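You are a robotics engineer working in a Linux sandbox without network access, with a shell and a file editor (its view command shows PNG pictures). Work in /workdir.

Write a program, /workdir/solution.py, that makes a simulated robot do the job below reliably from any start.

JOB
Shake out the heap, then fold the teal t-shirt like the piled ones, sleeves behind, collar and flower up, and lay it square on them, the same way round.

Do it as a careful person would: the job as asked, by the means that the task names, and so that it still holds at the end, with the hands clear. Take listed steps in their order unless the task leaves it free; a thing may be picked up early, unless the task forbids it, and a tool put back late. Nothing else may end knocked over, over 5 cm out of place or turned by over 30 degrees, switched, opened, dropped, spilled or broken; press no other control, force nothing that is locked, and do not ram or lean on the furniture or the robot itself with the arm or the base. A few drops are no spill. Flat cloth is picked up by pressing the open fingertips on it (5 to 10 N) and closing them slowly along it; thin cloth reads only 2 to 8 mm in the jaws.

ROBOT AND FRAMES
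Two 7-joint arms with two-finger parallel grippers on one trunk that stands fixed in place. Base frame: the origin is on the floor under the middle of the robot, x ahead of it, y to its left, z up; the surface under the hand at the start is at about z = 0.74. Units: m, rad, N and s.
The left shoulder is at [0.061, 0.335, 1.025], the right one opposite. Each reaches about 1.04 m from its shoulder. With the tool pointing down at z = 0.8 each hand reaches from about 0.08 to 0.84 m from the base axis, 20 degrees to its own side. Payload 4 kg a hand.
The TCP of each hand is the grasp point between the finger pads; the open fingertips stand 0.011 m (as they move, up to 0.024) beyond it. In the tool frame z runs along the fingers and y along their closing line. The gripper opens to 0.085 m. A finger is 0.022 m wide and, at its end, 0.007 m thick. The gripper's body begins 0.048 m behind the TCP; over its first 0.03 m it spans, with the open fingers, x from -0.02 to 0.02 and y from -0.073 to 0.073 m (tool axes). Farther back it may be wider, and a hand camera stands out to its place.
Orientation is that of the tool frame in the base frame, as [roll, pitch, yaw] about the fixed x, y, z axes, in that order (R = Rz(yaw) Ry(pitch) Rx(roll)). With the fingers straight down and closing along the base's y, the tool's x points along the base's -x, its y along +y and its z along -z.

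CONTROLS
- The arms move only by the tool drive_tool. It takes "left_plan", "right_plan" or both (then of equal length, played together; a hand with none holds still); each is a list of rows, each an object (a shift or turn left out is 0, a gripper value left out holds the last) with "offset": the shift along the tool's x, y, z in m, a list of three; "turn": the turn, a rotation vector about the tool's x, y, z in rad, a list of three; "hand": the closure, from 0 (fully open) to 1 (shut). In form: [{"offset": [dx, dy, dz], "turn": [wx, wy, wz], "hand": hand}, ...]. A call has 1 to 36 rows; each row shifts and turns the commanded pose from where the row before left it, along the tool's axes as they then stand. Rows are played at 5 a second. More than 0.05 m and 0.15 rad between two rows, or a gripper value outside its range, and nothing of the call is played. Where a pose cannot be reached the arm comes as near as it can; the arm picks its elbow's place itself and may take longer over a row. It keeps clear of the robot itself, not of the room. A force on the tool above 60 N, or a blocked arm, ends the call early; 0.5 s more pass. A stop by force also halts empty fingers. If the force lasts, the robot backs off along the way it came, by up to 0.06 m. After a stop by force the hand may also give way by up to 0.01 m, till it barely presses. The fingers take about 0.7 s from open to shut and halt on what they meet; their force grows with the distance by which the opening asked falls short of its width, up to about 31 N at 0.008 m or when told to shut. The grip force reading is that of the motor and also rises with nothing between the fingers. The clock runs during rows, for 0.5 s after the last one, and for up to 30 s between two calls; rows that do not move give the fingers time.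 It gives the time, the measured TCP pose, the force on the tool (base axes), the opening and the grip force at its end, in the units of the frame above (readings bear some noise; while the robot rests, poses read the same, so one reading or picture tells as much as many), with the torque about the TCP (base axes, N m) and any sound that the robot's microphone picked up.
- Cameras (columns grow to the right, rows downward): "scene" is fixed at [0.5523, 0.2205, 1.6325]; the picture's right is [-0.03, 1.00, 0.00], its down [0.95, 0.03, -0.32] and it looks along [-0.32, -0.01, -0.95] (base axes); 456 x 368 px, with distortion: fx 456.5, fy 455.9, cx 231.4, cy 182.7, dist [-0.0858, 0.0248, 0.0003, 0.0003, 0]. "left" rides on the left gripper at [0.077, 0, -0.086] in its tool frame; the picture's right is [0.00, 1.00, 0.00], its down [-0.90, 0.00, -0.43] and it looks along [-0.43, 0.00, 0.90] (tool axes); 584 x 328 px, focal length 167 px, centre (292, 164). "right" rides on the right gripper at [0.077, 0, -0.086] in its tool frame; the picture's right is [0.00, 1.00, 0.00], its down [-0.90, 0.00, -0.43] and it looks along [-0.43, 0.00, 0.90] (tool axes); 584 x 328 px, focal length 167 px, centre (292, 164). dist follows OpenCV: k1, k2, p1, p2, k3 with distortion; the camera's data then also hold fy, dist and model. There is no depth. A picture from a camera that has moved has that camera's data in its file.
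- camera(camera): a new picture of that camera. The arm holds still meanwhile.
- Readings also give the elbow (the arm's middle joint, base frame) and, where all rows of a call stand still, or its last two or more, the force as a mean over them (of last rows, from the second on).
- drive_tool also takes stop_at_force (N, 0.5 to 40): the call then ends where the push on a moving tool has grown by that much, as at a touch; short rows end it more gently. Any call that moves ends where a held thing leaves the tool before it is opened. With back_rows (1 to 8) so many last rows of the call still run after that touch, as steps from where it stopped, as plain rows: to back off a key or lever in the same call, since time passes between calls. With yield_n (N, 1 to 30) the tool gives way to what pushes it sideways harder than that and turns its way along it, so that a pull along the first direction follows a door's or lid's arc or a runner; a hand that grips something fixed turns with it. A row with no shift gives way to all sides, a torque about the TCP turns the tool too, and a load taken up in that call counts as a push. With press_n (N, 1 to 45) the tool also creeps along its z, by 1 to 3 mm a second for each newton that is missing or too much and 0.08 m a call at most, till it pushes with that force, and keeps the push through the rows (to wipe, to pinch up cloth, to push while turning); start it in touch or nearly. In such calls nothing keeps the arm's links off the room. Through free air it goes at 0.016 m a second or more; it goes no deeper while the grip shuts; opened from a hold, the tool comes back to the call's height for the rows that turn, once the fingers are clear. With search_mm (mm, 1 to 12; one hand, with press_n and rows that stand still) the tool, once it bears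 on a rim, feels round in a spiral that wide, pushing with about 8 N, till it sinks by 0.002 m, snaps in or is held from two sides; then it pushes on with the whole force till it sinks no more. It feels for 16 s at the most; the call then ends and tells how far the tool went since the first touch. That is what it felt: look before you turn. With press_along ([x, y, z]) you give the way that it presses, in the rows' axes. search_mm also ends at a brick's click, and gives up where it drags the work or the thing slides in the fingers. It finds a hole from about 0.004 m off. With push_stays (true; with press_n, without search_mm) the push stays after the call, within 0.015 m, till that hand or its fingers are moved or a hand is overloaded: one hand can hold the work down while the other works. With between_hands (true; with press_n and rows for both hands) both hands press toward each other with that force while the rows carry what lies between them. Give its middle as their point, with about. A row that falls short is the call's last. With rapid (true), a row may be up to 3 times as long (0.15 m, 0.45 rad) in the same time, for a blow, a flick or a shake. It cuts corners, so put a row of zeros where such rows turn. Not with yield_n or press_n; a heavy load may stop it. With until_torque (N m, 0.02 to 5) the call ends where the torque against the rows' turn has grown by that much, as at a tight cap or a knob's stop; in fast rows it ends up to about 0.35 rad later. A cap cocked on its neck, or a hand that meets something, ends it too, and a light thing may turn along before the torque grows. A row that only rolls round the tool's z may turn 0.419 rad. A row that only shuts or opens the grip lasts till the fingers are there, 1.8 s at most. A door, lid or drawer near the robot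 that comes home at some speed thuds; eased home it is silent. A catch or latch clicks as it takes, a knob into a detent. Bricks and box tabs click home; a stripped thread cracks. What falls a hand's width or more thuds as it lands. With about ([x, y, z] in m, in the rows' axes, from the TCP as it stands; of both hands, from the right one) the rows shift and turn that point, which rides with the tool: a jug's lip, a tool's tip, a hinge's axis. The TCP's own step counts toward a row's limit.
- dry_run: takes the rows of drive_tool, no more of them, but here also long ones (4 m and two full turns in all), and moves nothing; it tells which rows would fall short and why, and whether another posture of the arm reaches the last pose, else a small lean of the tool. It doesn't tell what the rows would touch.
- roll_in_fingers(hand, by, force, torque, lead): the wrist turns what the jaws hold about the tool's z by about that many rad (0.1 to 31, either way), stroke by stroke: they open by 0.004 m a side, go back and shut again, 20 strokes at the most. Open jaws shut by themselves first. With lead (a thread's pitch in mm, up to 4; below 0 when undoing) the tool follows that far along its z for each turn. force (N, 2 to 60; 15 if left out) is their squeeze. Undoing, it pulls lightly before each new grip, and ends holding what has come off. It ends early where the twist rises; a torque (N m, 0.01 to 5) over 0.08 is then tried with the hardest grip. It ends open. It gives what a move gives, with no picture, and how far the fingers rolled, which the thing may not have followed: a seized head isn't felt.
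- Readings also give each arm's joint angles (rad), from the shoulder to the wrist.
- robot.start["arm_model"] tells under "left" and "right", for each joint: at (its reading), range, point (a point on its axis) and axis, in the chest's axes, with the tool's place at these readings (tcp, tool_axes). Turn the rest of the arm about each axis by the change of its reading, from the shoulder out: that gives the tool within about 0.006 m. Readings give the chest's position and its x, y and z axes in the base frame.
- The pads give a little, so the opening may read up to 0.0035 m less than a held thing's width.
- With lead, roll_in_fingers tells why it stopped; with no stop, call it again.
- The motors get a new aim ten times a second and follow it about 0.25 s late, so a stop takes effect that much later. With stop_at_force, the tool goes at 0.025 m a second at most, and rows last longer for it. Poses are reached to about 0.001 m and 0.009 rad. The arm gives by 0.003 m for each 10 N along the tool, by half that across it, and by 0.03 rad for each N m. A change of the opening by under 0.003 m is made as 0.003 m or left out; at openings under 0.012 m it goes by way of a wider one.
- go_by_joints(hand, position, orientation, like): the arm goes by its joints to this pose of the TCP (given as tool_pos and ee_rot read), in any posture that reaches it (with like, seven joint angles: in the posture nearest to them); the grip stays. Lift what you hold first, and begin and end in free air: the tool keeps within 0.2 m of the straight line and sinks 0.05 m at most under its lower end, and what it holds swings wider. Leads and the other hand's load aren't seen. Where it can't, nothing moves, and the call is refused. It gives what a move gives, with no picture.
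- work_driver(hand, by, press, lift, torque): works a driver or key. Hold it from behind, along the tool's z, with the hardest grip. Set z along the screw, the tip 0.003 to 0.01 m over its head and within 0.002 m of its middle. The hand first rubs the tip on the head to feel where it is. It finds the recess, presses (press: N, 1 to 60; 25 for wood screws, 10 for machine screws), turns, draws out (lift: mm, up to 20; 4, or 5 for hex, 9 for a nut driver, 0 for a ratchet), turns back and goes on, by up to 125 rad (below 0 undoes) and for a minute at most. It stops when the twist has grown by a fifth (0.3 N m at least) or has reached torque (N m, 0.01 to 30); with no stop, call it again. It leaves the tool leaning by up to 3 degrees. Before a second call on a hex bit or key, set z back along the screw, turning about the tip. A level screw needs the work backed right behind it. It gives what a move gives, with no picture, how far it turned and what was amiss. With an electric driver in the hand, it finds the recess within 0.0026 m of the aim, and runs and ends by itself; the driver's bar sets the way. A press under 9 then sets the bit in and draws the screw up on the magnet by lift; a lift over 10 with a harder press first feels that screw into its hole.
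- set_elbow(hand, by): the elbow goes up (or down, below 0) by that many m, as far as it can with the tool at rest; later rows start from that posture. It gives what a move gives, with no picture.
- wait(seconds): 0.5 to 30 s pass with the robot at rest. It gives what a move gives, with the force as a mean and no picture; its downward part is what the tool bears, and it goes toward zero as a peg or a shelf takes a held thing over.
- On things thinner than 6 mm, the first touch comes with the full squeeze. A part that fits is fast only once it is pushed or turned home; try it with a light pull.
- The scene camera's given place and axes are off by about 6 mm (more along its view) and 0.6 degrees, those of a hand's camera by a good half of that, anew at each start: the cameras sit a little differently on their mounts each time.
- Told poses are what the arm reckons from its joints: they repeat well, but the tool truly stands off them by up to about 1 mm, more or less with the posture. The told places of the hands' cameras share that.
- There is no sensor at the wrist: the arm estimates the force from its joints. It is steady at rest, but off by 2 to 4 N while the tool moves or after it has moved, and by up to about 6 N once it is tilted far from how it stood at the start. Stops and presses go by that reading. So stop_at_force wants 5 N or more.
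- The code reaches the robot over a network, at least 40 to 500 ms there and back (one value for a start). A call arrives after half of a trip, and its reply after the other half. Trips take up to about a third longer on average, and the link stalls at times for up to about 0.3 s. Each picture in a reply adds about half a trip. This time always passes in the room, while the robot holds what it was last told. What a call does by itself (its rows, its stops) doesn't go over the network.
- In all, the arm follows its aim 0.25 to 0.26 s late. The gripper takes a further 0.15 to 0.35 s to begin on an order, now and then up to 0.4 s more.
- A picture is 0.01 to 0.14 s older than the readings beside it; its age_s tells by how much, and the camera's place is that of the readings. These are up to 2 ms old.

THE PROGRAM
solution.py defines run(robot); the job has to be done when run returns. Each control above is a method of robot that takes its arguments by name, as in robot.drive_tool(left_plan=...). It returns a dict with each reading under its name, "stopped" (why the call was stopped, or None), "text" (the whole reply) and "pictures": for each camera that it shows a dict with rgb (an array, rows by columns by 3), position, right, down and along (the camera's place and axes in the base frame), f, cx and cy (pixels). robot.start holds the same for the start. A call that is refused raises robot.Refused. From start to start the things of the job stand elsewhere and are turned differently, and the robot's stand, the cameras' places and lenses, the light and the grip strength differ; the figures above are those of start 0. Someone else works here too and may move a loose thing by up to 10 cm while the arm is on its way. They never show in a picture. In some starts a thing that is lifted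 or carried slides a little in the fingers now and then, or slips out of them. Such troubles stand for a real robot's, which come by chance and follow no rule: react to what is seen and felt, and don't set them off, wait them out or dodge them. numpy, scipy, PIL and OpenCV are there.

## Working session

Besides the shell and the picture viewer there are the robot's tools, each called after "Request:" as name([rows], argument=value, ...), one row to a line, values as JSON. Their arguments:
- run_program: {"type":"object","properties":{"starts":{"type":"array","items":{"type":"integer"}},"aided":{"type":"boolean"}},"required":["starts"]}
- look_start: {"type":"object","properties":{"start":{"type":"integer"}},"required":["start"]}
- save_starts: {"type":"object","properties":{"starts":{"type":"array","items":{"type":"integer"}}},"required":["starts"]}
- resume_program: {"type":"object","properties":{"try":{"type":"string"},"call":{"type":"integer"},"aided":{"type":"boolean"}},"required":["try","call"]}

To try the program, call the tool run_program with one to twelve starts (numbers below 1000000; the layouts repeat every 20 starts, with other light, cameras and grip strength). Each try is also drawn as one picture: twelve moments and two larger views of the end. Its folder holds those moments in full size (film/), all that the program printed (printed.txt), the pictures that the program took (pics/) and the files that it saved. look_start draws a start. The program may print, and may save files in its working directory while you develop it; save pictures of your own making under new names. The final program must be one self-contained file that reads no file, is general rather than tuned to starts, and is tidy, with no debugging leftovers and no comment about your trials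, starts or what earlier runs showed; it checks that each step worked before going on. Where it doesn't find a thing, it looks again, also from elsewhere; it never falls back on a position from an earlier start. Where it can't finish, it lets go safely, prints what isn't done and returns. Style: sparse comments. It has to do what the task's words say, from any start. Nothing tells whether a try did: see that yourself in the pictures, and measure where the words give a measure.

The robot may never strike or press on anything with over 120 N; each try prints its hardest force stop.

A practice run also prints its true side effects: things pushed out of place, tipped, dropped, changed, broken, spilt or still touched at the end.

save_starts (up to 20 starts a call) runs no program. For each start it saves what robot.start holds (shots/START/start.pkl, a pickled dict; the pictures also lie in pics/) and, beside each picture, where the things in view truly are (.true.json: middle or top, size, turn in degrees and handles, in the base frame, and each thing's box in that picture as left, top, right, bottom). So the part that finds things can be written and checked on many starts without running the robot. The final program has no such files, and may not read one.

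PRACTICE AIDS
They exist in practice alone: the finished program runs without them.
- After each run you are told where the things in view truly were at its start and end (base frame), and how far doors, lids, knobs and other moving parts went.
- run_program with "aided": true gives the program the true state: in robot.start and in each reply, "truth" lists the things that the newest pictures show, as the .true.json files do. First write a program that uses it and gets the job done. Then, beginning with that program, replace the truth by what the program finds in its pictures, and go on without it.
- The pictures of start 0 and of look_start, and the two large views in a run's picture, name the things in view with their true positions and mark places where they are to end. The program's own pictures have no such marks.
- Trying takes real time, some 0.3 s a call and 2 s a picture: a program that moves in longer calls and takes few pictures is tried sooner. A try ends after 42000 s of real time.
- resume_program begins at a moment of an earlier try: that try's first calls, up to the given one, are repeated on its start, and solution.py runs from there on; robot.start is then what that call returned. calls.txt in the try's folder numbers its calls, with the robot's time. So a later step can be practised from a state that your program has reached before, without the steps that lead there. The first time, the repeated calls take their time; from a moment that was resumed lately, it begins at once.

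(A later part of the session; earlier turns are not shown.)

```bash
cd /workdir/dev && sed -n 420,900p main.py
```

```text
    def __init__(self, arms, spread=None):
        _, self.angle, self.span = arms.line()
        self.twist = {hand: np.pi * round((arms.pose[hand].facing - self.angle) / np.pi) for hand in HANDS}
        self.spread = spread

    def at(self, xy, height, angle=None, **more):
        self.angle = self.angle if angle is None else angle
        leg = {}
        for hand, side in SIDE.items():
            out = side * toward(self.angle)
            leg[hand] = dict(p=above(xy + out * self.span / 2, height), facing=self.angle + self.twist[hand], **more)
            if self.spread is not None:
                leg[hand]["lean"] = self.spread * out
        return leg


def line_grips(spots, end_spots, end_angle, spread=0.0):
    """Grips that close across the line between the hands and keep the wrists in range until the end."""
    angle = line_angle(spots["left"], spots["right"])
    grips = {}
    for hand, side in SIDE.items():
        twist = min((-np.pi, 0.0, np.pi), key=lambda d: max(abs(angle + d - azimuth(hand, spots[hand])),
                                                            abs(end_angle + d - azimuth(hand, end_spots[hand]))))
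        grips[hand] = plan_grip(hand, spots[hand], angle + twist, side * spread * toward(angle))
    return grips


# The job

REST = {"left": Pose(np.array([0.465, 0.29, 1.165]), 0.0, np.array([-0.1, 0.0])),
        "right": Pose(np.array([0.44, -0.08, 1.04]), 0.3, np.array([-0.1, -0.05]))}
POSTURE = {"left": [0.15, 0.15, 0.05, 1.35, 0.0, 1.55, 0.0], "right": [0.6, 0.35, 0.0, 1.5, 0.0, 1.15, -0.3]}
JAWS = 0.046
INSET = 0.016


class Job:
    def __init__(self, robot):
        self.robot, self.arms = robot, Arms(robot)
        self.mat, self.pile, self.patch = {}, None, None

    # Looking

    def look(self, camera):
        pic = self.robot.camera(camera=camera)["pictures"][camera]
        if camera not in self.mat:
            self.mat[camera] = mat_colour(pic)
        return pic, teal(pic, self.mat[camera])

    def get_ready(self):
        arms = self.arms
        for hand in ("right", "left"):
            if abs(arms.pose[hand].facing - azimuth(hand, arms.pose[hand].p)) > 2.0:
                arms.go_by_joints(hand, REST[hand], POSTURE[hand])
        self.rest()
        for hand in HANDS:
            self.look(hand)

    def rest(self):
        """Takes both hands up and away, and keeps the elbows from wandering toward the wall."""
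        arms = self.arms
        rise = {hand: dict(p=np.append(pose.p[:2], max(pose.p[2], TABLE + 0.14)), lean=pose.lean)
                for hand, pose in arms.pose.items()}
        arms.move(rise, {hand: dict(REST[hand]._asdict(), opening=FULL_OPENING) for hand in HANDS}, paired=True)
        for hand, slack in (("left", 0.4), ("right", 0.8)):
            if abs(arms.state[hand + "_joint angles"][0] - POSTURE[hand][0]) > slack:
                arms.go_by_joints(hand, REST[hand], POSTURE[hand])

    def flower_ray(self, xy, height):
        self.arms.move({"right": dict(p=above(xy - (0.07, 0.0), 0.30), facing=0.0, lean=(-0.3, 0.0))})
        pic, mask = self.look("right")
        found = flowered(to_map(pic, mask, height))
        if not found:
            return None
        patch, flower = min(found, key=lambda f: norm(f[1] - xy))
        return pic, patch, flower

    def find_pile(self):
        """The pile's height comes from two views of its flower, its outline from straight above."""
        height = 0.05
        for y in (-0.08, -0.35, 0.1):
            first = self.flower_ray(np.array([0.44, y]), height)
            if first is None:
                continue
            aside = first[2] + (0.0, -0.2 if y > first[2][1] else 0.2)
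            second = self.flower_ray(aside, height)
            if second is None:
                continue
            slopes = [(flower - np.array(pic["position"])[:2]) / (pic["position"][2] - TABLE - height)
                      for pic, _, flower in (first, second)]
            gap = slopes[0] - slopes[1]
            height += float((first[2] - second[2]) @ gap / (gap @ gap))
            top = self.flower_ray(second[1].middle, height)
            if top is not None:
                self.pile = Pile(top[1], top[2], height)
                log("pile", self.pile.origin, np.degrees(self.pile.angle), self.pile.length, self.pile.width, height)
                return
        raise Setback("the pile was not found")

    def survey(self):
        self.rest()
        for camera in ("left", "right"):
            pic, mask = self.look(camera)
            found = blobs(to_map(pic, self.pile.blank(pic, mask), 0.006), 0.008)
            if found:
                self.patch = Patch(found[0])
                return self.patch
        raise Setback("the shirt was not found")

    def drift(self, hand, xy):
        """How far the cloth round xy lies from where it was seen before, by a look from close by."""
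        pic, mask = self.look(hand)
        now = ndimage.binary_fill_holes(to_map(pic, self.pile.blank(pic, mask), 0.006))
        (i, j), half, most = to_cell(xy), 20, 6
        before, now = (np.pad(m, half + most).astype(np.float32) for m in (self.patch.mask, now))
        window = before[i + most:i + most + 2 * half + 1, j + most:j + most + 2 * half + 1]
        size = 2 * (half + most) + 1
        misfit = cv2.matchTemplate(now[i:i + size, j:j + size], window, cv2.TM_SQDIFF) / window.size
        shifts = np.moveaxis(np.indices(misfit.shape), 0, -1) - most
        best = np.unravel_index((misfit + 0.0006 * (shifts ** 2).sum(2)).argmin(), misfit.shape)
        log("drift", hand, -CELL * shifts[best], float(misfit[best]))
        if misfit[best] > 0.2:
            raise Setback("the shirt has moved")
        return -CELL * shifts[best]

    # Handling

    def pinch(self, grips, jaws=None, layers=1):
        """Presses the open fingertips on the cloth and closes them along it."""
        arms, jaws = self.arms, jaws or JAWS

        def over(height, **more):
            return {hand: dict(p=above(grip.xy, height + 0.011 * np.sin(norm(grip.lean))) + FINGERTIP * tool_up(grip.lean),
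                               facing=grip.facing, lean=grip.lean, **more) for hand, grip in todo.items()}

        todo = grips
        arms.move(over(0.11, opening=jaws), paired=True)
        grips = todo = {hand: grip._replace(xy=grip.xy + self.drift(hand, grip.xy)) for hand, grip in grips.items()}
        on_board = any(self.pile.near(grip.xy, 0.08) for grip in grips.values())
        thick = LAYER * (layers - 1)
        for feel in (on_board or FEEL, True, True):
            if feel:
                if any(arms.state[hand + "_gripper_width"] < jaws - 0.005 for hand in todo):
                    arms.move(over(0.02 + thick), over(0.02 + thick, opening=jaws + 0.012))
                arms.move(over(0.02 + thick, step=0.04), over(0.002 + thick + 0.009 * on_board, step=0.015))
                arms.play([{hand: (arms.pose[hand], opening) for hand in todo}
                           for opening in (None, None, None, None, 0.6 * jaws, 0.0)], press_n=7)
            else:
                arms.move(over(0.012 + thick, step=0.04),
                          *(over(height + thick, opening=part * jaws) for height, part in CLOSING))
            todo = {hand: grip for hand, grip in todo.items() if not arms.holds(hand)}
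            if not todo:
                return grips
        raise Setback("the cloth could not be pinched")

    def carry(self, *legs, hands=HANDS, **options):
        done = self.arms.move(*legs, **{"paired": hands == HANDS, **options})
        if not all(self.arms.holds(hand) for hand in hands):
            raise Setback("the cloth slipped out")
        if not done and "stop_at_force" not in options:
            raise Setback("a move was stopped")

    def let_go(self, opening=0.036):
        """Opens the jaws a little and backs out along the fingers."""
        arms = self.arms

        def back(distance, **more):
            return {hand: dict(p=pose.p - distance * tool_axes(pose)[:, 2], lean=pose.lean, **more)
                    for hand, pose in arms.pose.items()}

        arms.move(back(0.0, opening=opening), back(0.06, step=0.03))

    def put_down(self):
        """Lowers whatever is still held onto the middle of the mat."""
        arms = self.arms
        holding = [hand for hand in HANDS if arms.holds(hand)]
        if len(holding) == 1 and arms.pose[holding[0]].p[2] > TABLE + 0.1:
            hand, other = holding[0], HANDS[holding[0] == "left"]
            rest = REST[other]._replace(p=np.array([0.42, 0.50, 1.13])) if other == "left" else REST[other]
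            arms.move({other: dict(p=arms.pose[other].p + (0, 0, 0.08), opening=FULL_OPENING)}, {other: rest._asdict()})
            arms.move({hand: dict(p=above((0.50, 0.26), 0.45))}, {hand: dict(p=above((0.44, 0.24), 0.12))})
        self.let_go(FULL_OPENING)

    def stretch(self, hold, xy, height):
        slack = hold.span
        hold.span = min(slack + 0.3, 0.60)
        self.carry(hold.at(xy, height, step=0.005), turn=0.1, stop_at_force=5)
        hold.span = max(self.arms.line()[2] - 0.018, slack - 0.01)
        log("stretched", slack, hold.span)

    def tip_grip(self, hand, tip):
        inward = self.patch.inward(tip)
        return plan_grip(hand, tip + 0.022 * inward, easy_facing(hand, tip, heading(inward)))

    # Unfolding

    def shake_out(self, choice):
        """The left hand shakes the shirt by one tip and lays it out; the right takes the far end."""
        arms = self.arms
        tips = [tip for tip in self.patch.tips() if tip[1] < LEFT_LIMIT] or [self.patch.extreme(-self.patch.xy[:, 1])]
        grip = self.pinch({"left": self.tip_grip("left", tips[choice % len(tips)])}, 0.056)["left"]
        start, end = np.array([0.43, self.free_side() + 0.04]), np.array([0.68, 0.51])
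        way = unit(end - start)
        shakes = [{"left": dict(p=above(start + (0.05, 0.08) + 0.065 * sign * way, 0.57), step=0.14)}
                  for sign in (1, -1, 1, -1)]
        self.carry({"left": dict(p=above(grip.xy, 0.25)), "right": dict(p=np.array([0.40, -0.2, 1.04]))},
                   {"left": dict(p=above(start + (0.05, 0.08), 0.57), facing=heading(way))}, *shakes,
                   {"left": dict(p=above(start, 0.52))}, hands=["left"])
        self.carry({"left": dict(p=above(start + 0.25 * way, 0.24)), "right": dict(facing=heading(way))},
                   {"left": dict(p=above(end, 0.12), step=0.06),
                    "right": dict(p=above(start + 0.08 * way, 0.29), lean=-0.3 * way, opening=0.056)}, hands=["left"])
        pic, mask = self.look("right")
        found = blobs(to_map(pic, self.pile.blank(pic, mask), 0.006), 0.004)
        if not found:
            raise Setback("the shirt's far end was not found")
        self.patch = Patch(found[0])
        tip = self.patch.extreme(np.linalg.norm(self.patch.xy - end, axis=1) * (self.patch.xy @ way < end @ way))
        tip = aid_tip(self, tip)
        self.pinch({"right": self.tip_grip("right", tip)}, 0.056)
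        self.spread()

    def free_side(self):
        """The y from which on the table is clear of the pile and its board."""
        return max(self.pile.corners()[:, 1].max() + 0.10, 0.02)

    def spread(self):
        """Stretches and shakes what both hands hold, and draws it out on the table toward the robot."""
        hold, middle = Hold(self.arms), self.arms.line()[0]
        hold.span -= 0.02
        spot = np.array([0.60, 0.26])
        self.carry(hold.at(middle, 0.2), hold.at(spot, 0.44, np.pi / 2))
        self.stretch(hold, spot, 0.44)
        y = min(self.free_side() - 0.02 + hold.span / 2, LEFT_LIMIT - hold.span / 2)
        self.carry(*(hold.at(np.array([x, y]), z, step=0.12) for x, z in ((0.66, 0.47), (0.56, 0.44), (0.70, 0.42))),
                   *(hold.at(np.array([x, y]), z, step=step)
                     for x, z, step in ((0.70, 0.34, 0.06), (0.42, 0.07, 0.06), (0.30, 0.035, 0.04))))
        self.chord = [self.arms.pose[hand].p[:2] for hand in HANDS]
        self.let_go(0.05)

    def next_corners(self):
        """Takes the corner that trailed farthest, and the end of the held edge opposite it."""
        patch = self.patch
        frame = Frame(np.mean(self.chord, axis=0), heading(self.chord[0] - self.chord[1]) - np.pi / 2)
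        s, t = frame.local(patch.xy)
        deep = patch.extreme(np.where(s > 0.6 * s.max(), s + 0.3 * np.abs(t), 0.0))
        side = -np.sign(frame.local(deep)[1])
        end = patch.extreme(side * t - 0.3 * s)
        tips = (end, deep) if side > 0 else (deep, end)
        self.pinch({hand: self.tip_grip(hand, tip) for hand, tip in zip(HANDS, tips)}, 0.056)
        self.spread()

    def lay_by_hem(self, body):
        """Hangs the shirt from its hem and lays it face down, the hem toward the pile."""
        face_up = aid_face(self, body.face_up())
        spots = []
        for side in (1, -1):
            t = body.local(body.corner(side))[1] - side * 0.024
            spots.append(body.world(body.hem_at(t) + INSET, t))
        across = wrap(heading(spots[0] - spots[1]) - np.pi / 2)
        first_is_left = abs(across) < np.pi / 2 if abs(abs(across) - np.pi / 2) > 0.3 else face_up
        spots = dict(zip(HANDS, spots if first_is_left else spots[::-1]))
        left_far = first_is_left == face_up
        angle = 0.1 if left_far else np.pi
        log("hem", "face up" if face_up else "face down", "left far" if left_far else "left near")
        if abs(line_angle(spots["left"], spots["right"]) - angle) > 2.3:
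            self.pinch(line_grips(spots, spots, np.pi / 2))
            self.spread()
            self.chord = None
            return 0.0
        frame = Frame((0.53, self.free_side()), np.pi / 2 + wrap(angle, np.pi))
        ends = {hand: frame.world(0.2, 0) + side * 0.13 * toward(angle) for hand, side in SIDE.items()}
        self.pinch(line_grips(spots, ends, angle))
        hold, middle = Hold(self.arms), self.arms.line()[0]
        spot = np.array([0.53, 0.24])
        self.carry(hold.at(middle + 0.06 * body.along, 0.14), hold.at(spot, 0.47, np.pi / 2))
        self.stretch(hold, spot, 0.47)
        run = min(0.47, (LEFT_LIMIT - 0.02 if left_far else 0.46) - frame.origin[1])
        self.carry(hold.at(frame.world(0.2, 0), 0.47, angle), hold.at(frame.world(run, 0), 0.43))
        self.carry(*(hold.at(frame.world(s, 0), z, step=step)
                     for s, z, step in ((run - 0.02, 0.38, 0.05), (0.07, 0.06, 0.06), (INSET, 0.03, 0.03))))
        self.let_go()
        return frame.angle

    def flatten(self):
        expected, pairs, shakes = aid_expected(self), 0, 0
        for _ in range(10):
            try:
                patch = self.survey()
                body = None if expected is None else Body(patch, expected + np.radians(np.arange(-36, 37, 3)))
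                if body:
                    log("body", body.match, body.width, body.length, np.degrees(body.angle), body.origin, body.face_up())
                if body and body.match > 0.86 and 0.82 < body.width / BODY_WIDTH < 1.12:
                    if self.lies_ready(body):
                        return body
                    self.chord = None
                    expected = self.lay_by_hem(body)
                    continue
                if expected is not None and self.chord is not None and pairs < 3:
                    pairs += 1
                    self.next_corners()
                else:
                    pairs, shakes = 0, shakes + 1
                    self.shake_out(shakes - 1)
                expected = np.pi
            except Setback as setback:
                log("setback", setback)
                self.put_down()
                expected = None
        raise Setback("the shirt could not be laid flat")

    def lies_ready(self, body):
        return (body.length > 0.92 * BODY_LENGTH and body.width > 0.93 * BODY_WIDTH and not body.face_up()
                and abs(wrap(body.angle - np.pi / 2)) < 0.45)

    # Folding

    def fold_over(self, grips, shifts, rolls, rise=0.33):
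        """Carries each grip by its shift in a flat arc, tipping the wrist the same way."""
        start = {hand: self.arms.pose[hand] for hand in grips}
        legs = []
        for angle in np.linspace(0, np.pi, 9)[1:]:
            part = (1 - np.cos(angle)) / 2
            legs.append({hand: dict(p=above(grips[hand].xy + part * shifts[hand], FINGERTIP + 0.018 * angle / np.pi
                                            + rise * norm(shifts[hand]) * np.sin(angle)),
                                    lean=pose.lean + rolls[hand] * unit(shifts[hand]) * angle / np.pi, step=0.04)
                         for hand, pose in start.items()})
        self.carry(*legs, turn=0.14, paired=False)
        self.let_go(0.03)

    def fold_side(self, body, side, line):
        """Folds sleeve and side over the line that runs at `line` beside the body's axis."""
        sleeve = body.local(body.patch.extreme(np.where(body.s > 0.2, side * body.t + 0.2 * body.s, -1.0)))
        hem = body.hem_at(body.side_at(0.04, side) - side * 0.025) + 0.022
        places = {"left": (sleeve[0], sleeve[1] - side * 0.026), "right": (hem, body.side_at(hem, side) - side * INSET)}
        grips, shifts = {}, {}
        for hand, (s, t) in places.items():
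            xy = body.world(s, t)
            grips[hand] = plan_grip(hand, xy, easy_facing(hand, xy, body.angle))
            shifts[hand] = (2 * (line - t) - side * OVER) * body.across
        log("side", side, places, shifts)
        self.fold_over(self.pinch(grips), shifts, {"left": ROLL, "right": ROLL})

    def end_grips(self, body, end_spots, end_angle):
        """Grips across the near edge of a face-down strip; the left hand takes what will be its left."""
        offset = max(body.width / 2 - 0.022, 0.063)
        spots = {hand: body.world(body.hem_at(-side * offset) + INSET, -side * offset) for hand, side in SIDE.items()}
        return line_grips(spots, end_spots or spots, end_angle, 0.22)

    def fold(self, body):
        half = self.pile.width / 2
        near = np.radians(np.arange(-9, 10, 3))
        axis, angle = body.origin, body.angle
        for side in (-1, 1):
            self.fold_side(body, side, body.local(axis)[1] + side * half)
            body = Body(self.survey(), angle + near)
            log("after side", body.match, body.width, body.length, np.degrees(body.angle), body.origin)
        shift = 2 * (body.length - self.pile.length - INSET) * body.along
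        grips = self.pinch(self.end_grips(body, None, body.angle - np.pi / 2), layers=2)
        self.fold_over(grips, {hand: shift for hand in HANDS}, {hand: 0.0 for hand in HANDS})
        body = Body(self.survey(), angle + near)
        log("after hem", body.match, body.width, body.length, np.degrees(body.angle), body.origin)
        return body

    def place(self, packet):
        pile = self.pile
        angle = pile.angle + np.pi / 2
        ends = {hand: pile.world(0, side * 0.07) for hand, side in SIDE.items()}
        self.pinch(self.end_grips(packet, ends, angle), layers=4)
        hold, middle = Hold(self.arms, 0.22), self.arms.line()[0]
        top = pile.height + packet.length + 0.05
        over, start = middle + 0.45 * packet.length * packet.along, pile.world(pile.length / 2 + 0.04, 0)
        self.carry(hold.at(middle + 0.03 * packet.along, 0.08, step=0.03), hold.at(over, top, step=0.045),
                   hold.at(start, top, angle, step=0.045), turn=0.14)
        end = INSET - packet.length / 2
        self.carry(hold.at(pile.world(pile.length / 2 + 0.02, 0), top - 0.05, step=0.03),
                   hold.at(pile.world(end + 0.04, 0), pile.height + 0.065, step=0.04),
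                   hold.at(pile.world(end, 0), pile.height + 0.036, step=0.02))
        self.let_go()
        self.arms.move({"left": dict(p=self.arms.pose["left"].p + (0, 0.08, 0.1)),
                        "right": dict(p=self.arms.pose["right"].p + (0, -0.05, 0.1))}, {"left": REST["left"]._asdict()})
        self.flower_ray(pile.origin, pile.height + 0.025)
        self.look("left")

    def run(self):
        self.get_ready()
        self.find_pile()
        self.place(self.fold(self.flatten()))


def run(robot):
    job = Job(robot)
    try:
        job.run()
    except Setback as setback:
        job.put_down()
        print("Not done:", setback)
```

```bash
cd /workdir/dev && cat dbg.py build.py v2.py v1.py; ls; ls ../runs | head -80
```

```text
import json, time, sys, traceback
class Enough(Exception): pass
class Spy:
    """Development wrapper: logs every call to log.txt."""
    def __init__(self, robot):
        self._r = robot; self.start = robot.start; self.Refused = robot.Refused
        self._n = 0; self._t0 = time.time(); self._f = open("log.txt", "a", buffering=1); self.truth = None; self.t = 0
        self._truth(robot.start)
    def note(self, *a):
        def fmt(x):
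            if isinstance(x, dict): return "{" + ", ".join(f"{k}: {fmt(v)}" for k, v in x.items()) + "}"
            if isinstance(x, (np.ndarray, float, np.floating, tuple)): return str(np.round(np.asarray(x, float), 3).tolist())
            return str(x)
        self._f.write("# " + " ".join(fmt(x) for x in a) + "\n")
    def _truth(self, r):
        for t in r.get("truth", []) or []:
            if t["name"] == "teal t-shirt": self.truth = t; return t
    def __getattr__(self, name):
        def call(**kw):
            if time.time() - self._t0 > OPT.get("real", 1e9): raise Enough()
            f = sys._getframe(1); names = []
            while f and len(names) < 11: names.append(f.f_code.co_name); f = f.f_back
            tag = "/".join([n for n in names if n not in ("call", "_run_code", "_run_module_as_main", "rest", "play", "move", "look", "carry", "run", "main_run", "<dictcomp>", "<module>", "flatten", "<listcomp>", "<genexpr>")][:3][::-1])
            r = getattr(self._r, name)(**kw); self._n += 1; self.t = r.get("time_s") or self.t
            s = f"{self._n} t={self.t} rt={time.time()-self._t0:.0f} [{tag}] {name} "
            if name == "camera":
                cam = kw["camera"]; pic = r["pictures"][cam]; fn = f"c{self._n:03d}_{cam}"
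                cv2.imwrite(fn + ".png", np.ascontiguousarray(pic["rgb"][:, :, ::-1]))
                meta = {k: (v.tolist() if hasattr(v, "tolist") else v) for k, v in pic.items() if k != "rgb"}
                t = self._truth(r); meta["truth"] = r.get("truth"); meta["tag"] = tag
                meta["hands"] = self.__dict__.get("_hands")
                json.dump(meta, open(fn + ".json", "w"))
                s += cam
                if t: s += f" own={t['own_corners']} neck={t.get('neck')} open={t['lies_open']} top={t['top_z']}"
            else:
                s += " ".join(f"{k}={len(v) if k.endswith('plan') else v}" for k, v in kw.items() if k not in ("like", "position", "orientation"))
                if r.get("stopped"): s += " STOP " + r["stopped"][:110]
                extra = [l for l in r["text"].split("\n") if l and not l.startswith(("time_s", "left_", "right_", "left joints", "right joints", "chest", "stopped"))]
                if extra: s += " || " + " | ".join(extra)[:400]
                if "left_tool_pos" in r:
                    self._hands = {h: [r[h + "_tool_pos"], r[h + "_ee_rot"], r[h + "_gripper_width"]] for h in HANDS}
                    for h in HANDS:
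                        if h + "_plan" in kw or kw.get("hand") == h:
                            want = JOB[0].arms.pose[h] if JOB else None
                            err = ""
                            if want is not None and name == "drive_tool":
                                da = Rot.from_matrix(tool_axes(want).T @ Rot.from_euler("xyz", r[h + "_ee_rot"]).as_matrix()).magnitude()
                                err = f" err={np.round(1000*(r[h+'_tool_pos']-want.p)).astype(int).tolist()},{da:.2f}"
                            s += f"\n      {h[0]} p={np.round(r[h+'_tool_pos'],3).tolist()}{err} F={r[h+'_force']} w={r[h+'_gripper_width']} g={r[h+'_gripper_force']} q={np.round(r[h+'_joint angles'],1).tolist()} e={np.round(r[h+'_elbow'],2).tolist()}"
            self._f.write(s + "\n")
            if name == "drive_tool" and not OPT.get("blind"):
                held = [h for h in HANDS if 0.001 < r[h + "_gripper_width"] < 0.025]
                if held and "shake_out" not in tag and "stretch" not in tag:
                    cams = held if "pinch" in tag else ["scene"] + held[-1:]
                    if any(k in tag for k in ("spread", "next_corners")): cams = ["scene"] if "pinch" not in tag else []
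                    for cam in cams: self.camera(camera=cam)
            return r
        return call
SPY, JOB, OPT = [], [], {}
OVER, ROLL, LAYER, FEEL = 0.01, 0.6, 0.002, False
CLOSING = [(-0.004, 1), (-0.004, 0.5), (-0.0026, 0.5), (-0.0026, 0), (0.001, 0)]
def log(*a): SPY[0].note(*a)
def aid_tip(job, tip):
    if OPT.get("aid_tip"):
        own = np.array(job.robot.truth["own_corners"])[2:, :2]
        s = max(own, key=lambda p: norm(p - job.arms.pose["left"].p[:2]))
        near = np.linalg.norm(job.patch.xy - s, axis=1) < 0.025
        out = -job.patch.inward(s)
        return job.patch.extreme(np.where(near, job.patch.xy @ out, -9))
    return tip
def aid_face(job, face): return face
def aid_expected(job): return OPT.get("expected")
def run(robot):
    spy = Spy(robot); SPY[:] = [spy]
    key = tuple(np.round(list(robot.start["left_tool_pos"]) + list(robot.start["right_tool_pos"]), 3).tolist())
    OPT.clear(); OPT.update(VARIANTS.get("all", {})); OPT.update(VARIANTS.get(STARTS.get(key), {}))
    globals().update({k: v for k, v in OPT.items() if k.isupper()})
    log("options", STARTS.get(key), str(OPT))
    job = Job(spy); JOB[:] = [job]
    try:
        OPT.get("main", Job.run)(job)
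    except Setback as e:
        log("NOT DONE", e); print("Not done:", e)
        job.put_down(); job.survey()
    except Enough:
        log("ENOUGH"); print("time cap")
    except Exception:
        log(traceback.format_exc()); print(traceback.format_exc()[-400:])
import sys, pickle, glob, numpy as np
# build.py variants.py out
starts={}
for f in glob.glob('/workdir/shots/*/start.pkl'):
    s=pickle.load(open(f,'rb')); starts[tuple(np.round(s['left_tool_pos']+s['right_tool_pos'],3).tolist())]=int(f.split('/')[-2])
src=open('/workdir/dev/main.py').read()+open('/workdir/dev/dbg.py').read()+f"STARTS = {starts}\n"+open(sys.argv[1]).read()
open(sys.argv[2] if len(sys.argv)>2 else '/workdir/solution.py','w').write(src)
print(len(starts),'starts known')
SLOW = [(-0.0042, 1), (-0.0042, 0.75), (-0.004, 0.5), (-0.0036, 0.25), (-0.003, 0), (-0.0026, 0), (0.001, 0)]
VARIANTS = {"all": dict(real=8400), 0: dict(aid_tip=True), 1: dict(aid_tip=True, FEEL=True, OVER=0.02, ROLL=0.3),
            3: dict(aid_tip=True, OVER=0.0, ROLL=0.9), 6: dict(CLOSING=SLOW), 7: dict(), 9: dict(ROLL=0.0, OVER=0.015)}
VARIANTS = {"all": {"expected": np.pi/2}, 1: dict(FEEL=True)}
base.py
build.py
chain.py
common.py
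dbg.py
fin.py
heaps
ikdata.pkl
kin.py
main.py
old
om.py
sheet.py
sim.py
sv.sh
v0.py
v1.py
v2.py
v_arm.py
002_start1
003_start0
004_start0
004_start1
004_start14
004_start19
004_start2
004_start3
004_start4
004_start5
004_start6
004_start7
004_start8
004_start9
005_start0
005_start1
005_start2
005_start3
005_start7
005_start9
006_start0
006_start1
006_start2
007_start3
007_start5
007_start7
008_start0
008_start1
008_start3
008_start6
008_start7
008_start9
```

```bash
cd /workdir && for s in 0 1 3 6 7 9; do echo "== $s"; grep -E '^#|STOP' runs/008_start$s/log.txt | grep -v '^# drift' | cut -c1-230; tail -3 runs/008_start$s/log.txt | grep -E '^[0-9]' | cut -c1-80; done; cat dev/sv.sh dev/om.py dev/fin.py
```

```text
== 0
# options 0 {'real': 8400, 'aid_tip': True}
# pile [0.444, -0.136] -19.2 0.225 0.188 0.045
24 t=61.8 rt=1427 [shake_out/spread/stretch] drive_tool left_plan=28 right_plan=28 stop_at_force=5 STOP stopped in row 10 (left hand): the force on the tool changed by as much as was asked; the commanded pose now l
# stretched 0.33 0.385
# body 0.844 0.374 0.308 213.0 [0.481, 0.38] True
35 t=90.1 rt=2158 [next_corners/spread/stretch] drive_tool left_plan=25 right_plan=25 stop_at_force=5 STOP stopped in row 9 (left hand): the force on the tool changed by as much as was asked; the commanded pose now li
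# stretched 0.357 0.404
# body 0.968 0.309 0.324 185.5 [0.581, 0.291] False
# hem face down left far
52 t=129.3 rt=2806 [lay_by_hem/stretch] drive_tool left_plan=30 right_plan=30 stop_at_force=5 STOP stopped in row 6 (left hand): the force on the tool changed by as much as was asked; the commanded pose now li
# stretched 0.255 0.273
# body 0.968 0.321 0.416 97.23 [0.531, 0.082] True
# hem face up left far
75 t=169.9 rt=3398 [lay_by_hem/spread/stretch] drive_tool left_plan=30 right_plan=30 stop_at_force=5 STOP stopped in row 8 (left hand): the force on the tool changed by as much as was asked; the commanded pose now li
# stretched 0.242 0.277
76 t=173.1 rt=3476 [lay_by_hem/spread] drive_tool left_plan=18 right_plan=18 rapid=True STOP stopped in row 12 (left hand): the arm was blocked (upper arm on something outside); the commanded pose is now || the left upper arm lean
# setback a move was stopped
92 t=213.5 rt=4472 [shake_out/spread/stretch] drive_tool left_plan=24 right_plan=24 stop_at_force=5 STOP stopped in row 10 (right hand): the force on the tool changed by as much as was asked; the commanded pose now  || stops so fa
# stretched 0.364 0.423
# body 0.978 0.319 0.272 166.5 [0.51, 0.174] True
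# hem face up left near
106 t=242.2 rt=5100 [lay_by_hem/stretch] drive_tool left_plan=30 right_plan=30 stop_at_force=5 STOP stopped in row 7 (left hand): the force on the tool changed by as much as was asked; the commanded pose now li || stops so far: 1
# stretched 0.255 0.287
# body 0.978 0.305 0.391 87.0 [0.527, 0.075] True
# hem face up left far
124 t=278.9 rt=5902 [lay_by_hem/spread/stretch] drive_tool left_plan=30 right_plan=30 stop_at_force=5 STOP stopped in row 7 (left hand): the force on the tool changed by as much as was asked; the commanded pose now li || stops so 
# stretched 0.233 0.266
# body 0.977 0.316 0.377 2.0 [0.274, 0.204] True
# hem face up left far
139 t=306.9 rt=6525 [lay_by_hem/stretch] drive_tool left_plan=30 right_plan=30 stop_at_force=5 STOP stopped in row 5 (right hand): the force on the tool changed by as much as was asked; the commanded pose now l || stops so far: 1
# stretched 0.238 0.251
# body 0.957 0.311 0.422 96.73 [0.525, 0.07] False
# side -1 {left: [0.342, -0.17], right: [0.031, -0.14]} {left: [-0.161, -0.019], right: [-0.101, -0.012]}
# after side 0.96 0.237 0.424 93.73 [0.497, 0.066]
# side 1 {left: [0.342, 0.128], right: [0.022, 0.1]} {left: [0.136, 0.009], right: [0.079, 0.005]}
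# after side 0.953 0.173 0.423 94.73 [0.518, 0.068]
# after hem 0.949 0.168 0.202 95.73 [0.508, 0.265]
# ENOUGH
== 1
# options 1 {'real': 8400, 'aid_tip': True, 'FEEL': True, 'OVER': 0.02, 'ROLL': 0.3}
# pile [0.424, -0.244] -10.029 0.225 0.189 0.045
26 t=60.9 rt=1625 [shake_out/spread/stretch] drive_tool left_plan=25 right_plan=25 stop_at_force=5 STOP stopped in row 12 (right hand): the force on the tool changed by as much as was asked; the commanded pose now 
# stretched 0.36 0.428
# body 0.819 0.323 0.249 148.0 [0.421, 0.113] True
38 t=92.8 rt=2384 [next_corners/spread/stretch] drive_tool left_plan=30 right_plan=30 stop_at_force=5 STOP stopped in row 24 (right hand): the force on the tool changed by as much as was asked; the commanded pose now 
# stretched 0.282 0.485
# body 0.843 0.343 0.278 167.0 [0.543, 0.191] False
51 t=118.2 rt=2889 [next_corners/spread/stretch] drive_tool left_plan=19 right_plan=19 stop_at_force=5 STOP stopped in row 9 (left hand): the force on the tool changed by as much as was asked; the commanded pose now li
# stretched 0.411 0.462
# body 0.988 0.325 0.322 175.0 [0.59, 0.201] False
# hem face down left far
67 t=143.3 rt=3298 [lay_by_hem/stretch] drive_tool left_plan=30 right_plan=30 stop_at_force=5 STOP stopped in row 5 (left hand): the force on the tool changed by as much as was asked; the commanded pose now li
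# stretched 0.259 0.268
# body 0.979 0.323 0.428 99.23 [0.535, 0.005] True
# hem face up left far
89 t=191.6 rt=4291 [lay_by_hem/spread/stretch] drive_tool left_plan=36 right_plan=36 stop_at_force=5 STOP stopped in row 23 (left hand): the force on the tool changed by as much as was asked; the commanded pose now l
# stretched 0.248 0.277
# body 0.967 0.321 0.354 1.0 [0.295, 0.13] True
# hem face up left far
106 t=221.5 rt=4908 [lay_by_hem/stretch] drive_tool left_plan=30 right_plan=30 stop_at_force=5 STOP stopped in row 4 (left hand): the force on the tool changed by as much as was asked; the commanded pose now li
# stretched 0.247 0.245
# body 0.973 0.318 0.401 100.23 [0.523, 0.003] False
# side -1 {left: [0.326, -0.176], right: [0.021, -0.152]} {left: [-0.179, -0.032], right: [-0.133, -0.024]}
# after side 0.957 0.226 0.405 98.23 [0.49, -0.007]
# side 1 {left: [0.313, 0.141], right: [0.021, 0.089]} {left: [0.179, 0.026], right: [0.076, 0.011]}
# after side 0.952 0.167 0.406 99.73 [0.51, -0.003]
# after hem 0.951 0.163 0.198 100.73 [0.481, 0.186]
171 t=316.0 rt=7238 [place/flower_ray] camera right own=[[0.529, -0.24, 0.792], 
172 t=316.0 rt=7240 [place] camera left own=[[0.529, -0.24, 0.792], [0.514, -0.3
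== 3
# options 3 {'real': 8400, 'aid_tip': True, 'OVER': 0.0, 'ROLL': 0.9}
# pile [0.418, -0.253] -1.798 0.224 0.187 0.047
24 t=64.2 rt=1423 [shake_out/spread/stretch] drive_tool left_plan=19 right_plan=19 stop_at_force=5 STOP stopped in row 10 (left hand): the force on the tool changed by as much as was asked; the commanded pose now l
# stretched 0.411 0.472
# body 0.727 0.29 0.22 144.5 [0.395, 0.089] True
32 t=83.9 rt=1784 [next_corners/pinch] drive_tool left_plan=8 right_plan=8 STOP stopped in row 7 (left hand): the held thing left the tool; the commanded pose is now the measured one
35 t=91.6 rt=2037 [next_corners/spread/stretch] drive_tool left_plan=30 right_plan=30 stop_at_force=5 STOP stopped in row 9 (left hand): the force on the tool changed by as much as was asked; the commanded pose now li
# stretched 0.278 0.332
# body 0.892 0.369 0.401 157.0 [0.589, 0.069] False
47 t=124.2 rt=2779 [next_corners/spread/stretch] drive_tool left_plan=26 right_plan=26 stop_at_force=5 STOP stopped in row 13 (left hand): the force on the tool changed by as much as was asked; the commanded pose now l
# stretched 0.347 0.437
# body 0.982 0.32 0.29 179.5 [0.543, 0.198] False
# hem face down left far
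64 t=165.2 rt=3354 [lay_by_hem/stretch] drive_tool left_plan=30 right_plan=30 stop_at_force=5 STOP stopped in row 6 (right hand): the force on the tool changed by as much as was asked; the commanded pose now l
# stretched 0.259 0.28
# body 0.973 0.321 0.431 97.73 [0.544, 0.008] True
# hem face up left far
87 t=213.9 rt=4423 [lay_by_hem/spread/stretch] drive_tool left_plan=36 right_plan=36 stop_at_force=5 STOP stopped in row 21 (right hand): the force on the tool changed by as much as was asked; the commanded pose now 
# stretched 0.244 0.268
# body 0.981 0.323 0.338 -1.0 [0.279, 0.122] True
# hem face up left far
103 t=250.4 rt=5176 [lay_by_hem/stretch] drive_tool left_plan=30 right_plan=30 stop_at_force=5 STOP stopped in row 7 (right hand): the force on the tool changed by as much as was asked; the commanded pose now l
# stretched 0.257 0.279
# body 0.979 0.32 0.423 99.73 [0.537, 0.005] False
# side -1 {left: [0.316, -0.209], right: [0.022, -0.147]} {left: [-0.227, -0.039], right: [-0.105, -0.018]}
# after side 0.964 0.236 0.423 99.23 [0.512, -0.002]
# side 1 {left: [0.333, 0.138], right: [0.023, 0.101]} {left: [0.138, 0.022], right: [0.066, 0.011]}
# after side 0.959 0.186 0.425 100.23 [0.525, 0.002]
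# after hem 0.952 0.18 0.229 100.23 [0.492, 0.217]
164 t=374.2 rt=8213 [place/flower_ray] camera right own=[[0.529, -0.205, 0.802],
165 t=374.2 rt=8215 [place] camera left own=[[0.529, -0.205, 0.802], [0.482, -0.
== 6
# options 6 {'real': 8400, 'CLOSING': [(-0.0042, 1), (-0.0042, 0.75), (-0.004, 0.5), (-0.0036, 0.25), (-0.003, 0), (-0.0026, 0), (0.001, 0)]}
# pile [0.466, -0.143] -18.912 0.225 0.189 0.043
24 t=62.0 rt=1508 [shake_out/spread/stretch] drive_tool left_plan=27 right_plan=27 stop_at_force=5 STOP stopped in row 18 (right hand): the force on the tool changed by as much as was asked; the commanded pose now 
# stretched 0.336 0.464
# body 0.823 0.323 0.251 193.5 [0.5, 0.393] True
35 t=88.9 rt=2210 [next_corners/spread/stretch] drive_tool left_plan=26 right_plan=26 stop_at_force=5 STOP stopped in row 10 (left hand): the force on the tool changed by as much as was asked; the commanded pose now l
# stretched 0.349 0.406
# body 0.972 0.31 0.313 190.0 [0.564, 0.306] False
# hem face down left far
50 t=115.4 rt=2736 [lay_by_hem/stretch] drive_tool left_plan=30 right_plan=30 stop_at_force=5 STOP stopped in row 7 (left hand): the force on the tool changed by as much as was asked; the commanded pose now li
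# stretched 0.256 0.282
# body 0.985 0.32 0.426 96.23 [0.53, 0.076] True
# hem face up left far
68 t=144.3 rt=3246 [lay_by_hem/spread/stretch] drive_tool left_plan=30 right_plan=30 stop_at_force=5 STOP stopped in row 8 (left hand): the force on the tool changed by as much as was asked; the commanded pose now li
# stretched 0.244 0.277
# body 0.986 0.319 0.343 2.0 [0.267, 0.203] True
# hem face up left far
83 t=172.5 rt=3853 [lay_by_hem/stretch] drive_tool left_plan=30 right_plan=30 stop_at_force=5 STOP stopped in row 7 (left hand): the force on the tool changed by as much as was asked; the commanded pose now li
# stretched 0.254 0.285
# body 0.988 0.319 0.416 95.73 [0.529, 0.054] False
# side -1 {left: [0.358, -0.167], right: [0.02, -0.144]} {left: [-0.154, -0.015], right: [-0.11, -0.011]}
# after side 0.971 0.235 0.432 95.23 [0.502, 0.05]
# side 1 {left: [0.361, 0.133], right: [0.018, 0.099]} {left: [0.14, 0.013], right: [0.072, 0.007]}
# after side 0.956 0.183 0.436 95.23 [0.518, 0.05]
# after hem 0.952 0.18 0.222 89.23 [0.493, 0.265]
145 t=276.3 rt=6609 [place/flower_ray] camera right own=[[0.568, -0.134, 0.8], [
146 t=276.3 rt=6610 [place] camera left own=[[0.568, -0.134, 0.8], [0.528, -0.22
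== 7
# options 7 {'real': 8400}
# pile [0.419, -0.227] 0.014 0.224 0.188 0.043
24 t=59.1 rt=1390 [shake_out/spread/stretch] drive_tool left_plan=18 right_plan=18 stop_at_force=5 STOP stopped in row 11 (right hand): the force on the tool changed by as much as was asked; the commanded pose now 
# stretched 0.42 0.482
# body 0.904 0.328 0.272 145.5 [0.44, 0.142] True
# hem face up left near
38 t=86.5 rt=2105 [lay_by_hem/stretch] drive_tool left_plan=30 right_plan=30 stop_at_force=5 STOP stopped in row 7 (right hand): the force on the tool changed by as much as was asked; the commanded pose now l
# stretched 0.296 0.325
# body 0.861 0.377 0.345 84.0 [0.534, -0.005] False
58 t=136.0 rt=3390 [shake_out/spread/stretch] drive_tool left_plan=17 right_plan=17 stop_at_force=5 STOP stopped in row 13 (right hand): the force on the tool changed by as much as was asked; the commanded pose now 
# stretched 0.44 0.522
59 t=139.0 rt=3497 [shake_out/spread] drive_tool left_plan=18 right_plan=18 rapid=True STOP stopped in row 12 (left hand): the arm was blocked; the commanded pose is now the measured one || the left forearm leant on something, up 
# setback a move was stopped
73 t=183.4 rt=4731 [shake_out/spread/stretch] drive_tool left_plan=22 right_plan=22 stop_at_force=5 STOP stopped in row 12 (left hand): the force on the tool changed by as much as was asked; the commanded pose now l || stops so fa
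# stretched 0.383 0.455
# body 0.857 0.407 0.297 206.5 [0.511, 0.338] True
84 t=209.0 rt=5282 [next_corners/spread/stretch] drive_tool left_plan=23 right_plan=23 stop_at_force=5 STOP stopped in row 10 (right hand): the force on the tool changed by as much as was asked; the commanded pose now  || stops so
# stretched 0.378 0.438
# body 0.97 0.318 0.336 173.0 [0.604, 0.201] False
# hem face down left far
99 t=238.3 rt=6011 [lay_by_hem/stretch] drive_tool left_plan=30 right_plan=30 stop_at_force=5 STOP stopped in row 7 (left hand): the force on the tool changed by as much as was asked; the commanded pose now li || stops so far: 1
# stretched 0.263 0.293
# body 0.975 0.33 0.437 96.23 [0.536, 0.004] True
# hem face up left far
119 t=278.4 rt=6858 [lay_by_hem/spread/stretch] drive_tool left_plan=36 right_plan=36 stop_at_force=5 STOP stopped in row 12 (right hand): the force on the tool changed by as much as was asked; the commanded pose now  || stops so 
# stretched 0.247 0.256
# body 0.985 0.318 0.347 1.0 [0.279, 0.116] True
# hem face up left far
135 t=312.1 rt=7522 [lay_by_hem/stretch] drive_tool left_plan=30 right_plan=30 stop_at_force=5 STOP stopped in row 5 (right hand): the force on the tool changed by as much as was asked; the commanded pose now l || stops so far: 1
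# stretched 0.265 0.272
# body 0.982 0.323 0.413 98.73 [0.534, 0.01] False
# side -1 {left: [0.299, -0.219], right: [0.025, -0.153]} {left: [-0.258, -0.04], right: [-0.126, -0.019]}
# after side 0.956 0.226 0.428 98.73 [0.507, -0.009]
# side 1 {left: [0.331, 0.156], right: [0.023, 0.096]} {left: [0.19, 0.029], right: [0.072, 0.011]}
# ENOUGH
== 9
# options 9 {'real': 8400, 'ROLL': 0.0, 'OVER': 0.015}
# pile [0.419, -0.304] -6.256 0.223 0.188 0.04
24 t=62.0 rt=1342 [shake_out/spread/stretch] drive_tool left_plan=19 right_plan=19 stop_at_force=5 STOP stopped in row 14 (right hand): the force on the tool changed by as much as was asked; the commanded pose now 
# stretched 0.419 0.512
# body 0.848 0.342 0.292 194.5 [0.545, 0.298] False
35 t=87.8 rt=1962 [next_corners/spread/stretch] drive_tool left_plan=22 right_plan=22 stop_at_force=5 STOP stopped in row 11 (right hand): the force on the tool changed by as much as was asked; the commanded pose now 
# stretched 0.389 0.454
# body 0.981 0.315 0.323 177.5 [0.599, 0.224] False
# hem face down left far
51 t=119.9 rt=2529 [lay_by_hem/stretch] drive_tool left_plan=30 right_plan=30 stop_at_force=5 STOP stopped in row 7 (right hand): the force on the tool changed by as much as was asked; the commanded pose now l
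# stretched 0.266 0.292
# body 0.984 0.318 0.425 96.73 [0.546, 0.021] True
# hem face up left far
69 t=158.7 rt=3210 [lay_by_hem/spread/stretch] drive_tool left_plan=36 right_plan=36 stop_at_force=5 STOP stopped in row 26 (left hand): the force on the tool changed by as much as was asked; the commanded pose now l
# stretched 0.234 0.27
# body 0.984 0.314 0.346 -1.5 [0.282, 0.129] True
# hem face up left far
85 t=196.6 rt=3945 [lay_by_hem/stretch] drive_tool left_plan=30 right_plan=30 stop_at_force=5 STOP stopped in row 5 (right hand): the force on the tool changed by as much as was asked; the commanded pose now l
# stretched 0.266 0.272
# body 0.986 0.314 0.401 98.73 [0.536, 0.021] False
# side -1 {left: [0.29, -0.211], right: [0.024, -0.144]} {left: [-0.247, -0.038], right: [-0.113, -0.017]}
# after side 0.962 0.225 0.407 98.73 [0.51, 0.005]
# side 1 {left: [0.32, 0.14], right: [0.02, 0.097]} {left: [0.162, 0.025], right: [0.077, 0.012]}
# after side 0.931 0.161 0.408 98.23 [0.529, 0.009]
# after hem 0.945 0.158 0.202 101.23 [0.504, 0.215]
146 t=318.4 rt=7187 [place/flower_ray] camera right own=[[0.539, -0.28, 0.792], 
147 t=318.4 rt=7189 [place] camera left own=[[0.539, -0.28, 0.792], [0.519, -0.3
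#!/bin/bash
# sv.sh dir out [pattern] [cols] [res]: top views of the pictures whose log line matches
d=$1; pat=${3:-survey}
files=$(grep -E "camera" $d/log.txt | grep -E "\[.*($pat).*\]" | awk -v d=$d '{for(i=1;i<=NF;i++) if($i=="camera") printf "%s/c%03d_%s.png\n", d, $1, $(i+1)}')
BOX=${BOX:-"(0.2,0.82,-0.06,0.64)"} python3 /workdir/dev/om.py $2 ${4:-5} ${5:-0.0025} $files
import sys; sys.path.insert(0,'/workdir/dev')
from common import *
# om.py out cols res files... : top-down views with true corners
out,cols,res=sys.argv[1],int(sys.argv[2]),float(sys.argv[3]); ims=[]
import os
B=dict(zip(('x0','x1','y0','y1'),eval(os.environ.get('BOX','(0.2,0.8,-0.02,0.64)'))),res=res)
for f in sys.argv[4:]:
    p=load(f); im=ortho(p,float(os.environ.get('Z',0.745)),**B)
    im=np.clip(im*(150/max(60,np.percentile(im[...,1],70))),0,255).astype('u1')
    for x in np.arange(0.1,1,0.1):
        r=int((B['x1']-x)/res); cv2.putText(im,f'-{x:.1f}',(0,r+3),0,0.35,(255,255,0))
    for y in np.arange(-0.5,0.7,0.1):
        c=int((B['y1']-y)/res); cv2.putText(im,f'|{y:.1f}',(c-1,im.shape[0]-3),0,0.35,(255,255,0))
    for t in p.get('truth') or []:
        if t['name']=='teal t-shirt':
            for n,q in zip('HHSSN',t['own_corners']+[t['neck']]):
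                c=(int((B['y1']-q[1])/res),int((B['x1']-q[0])/res)); cv2.circle(im,c,2,(255,0,0),-1); cv2.putText(im,n,(c[0]+3,c[1]),0,0.4,(255,0,0))
    cv2.putText(im,f.split('start')[-1][:-4]+' '+p.get('tag',''),(2,12),0,0.42,(255,255,255),1); ims.append(im)
while len(ims)%cols: ims.append(np.zeros_like(ims[0]))
save(out,np.vstack([np.hstack(ims[i:i+cols]) for i in range(0,len(ims),cols)]))
import sys,glob,re; sys.path.insert(0,'/workdir/dev')
from common import *
# fin.py out rundirs...: last right-camera view over the pile, in the pile's frame, with the true pile outline
ims=[]
for d in sys.argv[2:]:
    fs=sorted(glob.glob(d+'/c*_right.png'))
    for f in fs[::-1]:
        p=load(f)
        if 'flower_ray' in p['tag'] or 'look_over' in p['tag']: break
    n=int(d.split('start')[1].strip('/'))%20
    tr={t['name']:t for t in (p.get('truth') or [])[::-1]}
    allp=[t for t in (p.get('truth') or []) if t['name'].startswith('folded')]
    if allp: pile=max(allp,key=lambda t:t['centre'][2]); c=np.array(pile['centre'][:2]); a=np.radians(pile['yaw']+90)
    else:
        m=re.findall(r'# pile \[(.*), (.*)\] (\S+)',open(d+'/log.txt').read())[-1]; c=np.array([float(m[0]),float(m[1])]); a=np.radians(float(m[2]))
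    res=0.0008; S,T=np.meshgrid(np.arange(0.18,-0.18,-res),np.arange(0.15,-0.15,-res),indexing='ij'); u=np.array([np.cos(a),np.sin(a)]); v=np.array([-u[1],u[0]])
    P=c+S[...,None]*u+T[...,None]*v; U,V=project(p,np.dstack([P,np.full_like(S,0.808)]))
    im=cv2.remap(p['rgb'],U.astype('f4'),V.astype('f4'),cv2.INTER_CUBIC); im=np.clip(im*(135/np.percentile(im[150:300,130:250,1],40)),0,255).astype('u1')
    px=lambda s,t:(int((0.15-t)/res),int((0.18-s)/res))
    cv2.rectangle(im,px(0.1145,0.0945),px(-0.1145,-0.0945),(255,255,0),1); cv2.rectangle(im,px(0.1395,0.1195),px(-0.1395,-0.1195),(255,0,0),1)
    t=tr.get('teal t-shirt')
    if t:
        for k,q in zip('HHSSN',t['own_corners']+[t['neck']]):
            q=px((np.array(q[:2])-c)@u,(np.array(q[:2])-c)@v); cv2.circle(im,q,3,(255,0,0),-1); cv2.putText(im,k,(q[0]+3,q[1]),0,0.5,(255,0,0))
        cv2.putText(im,f"top {t['top_z']} open {t['lies_open']}",(4,im.shape[0]-6),0,0.5,(255,255,255),1)
    cv2.putText(im,d.split('/')[-1]+' '+f[-14:-4],(4,14),0,0.5,(255,255,255),1); ims.append(im)
cols=min(4,len(ims)) if len(ims)!=6 else 3
while len(ims)%cols: ims.append(ims[0]*0)
save(sys.argv[1],np.vstack([np.hstack(ims[i:i+cols]) for i in range(0,len(ims),cols)]))
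```

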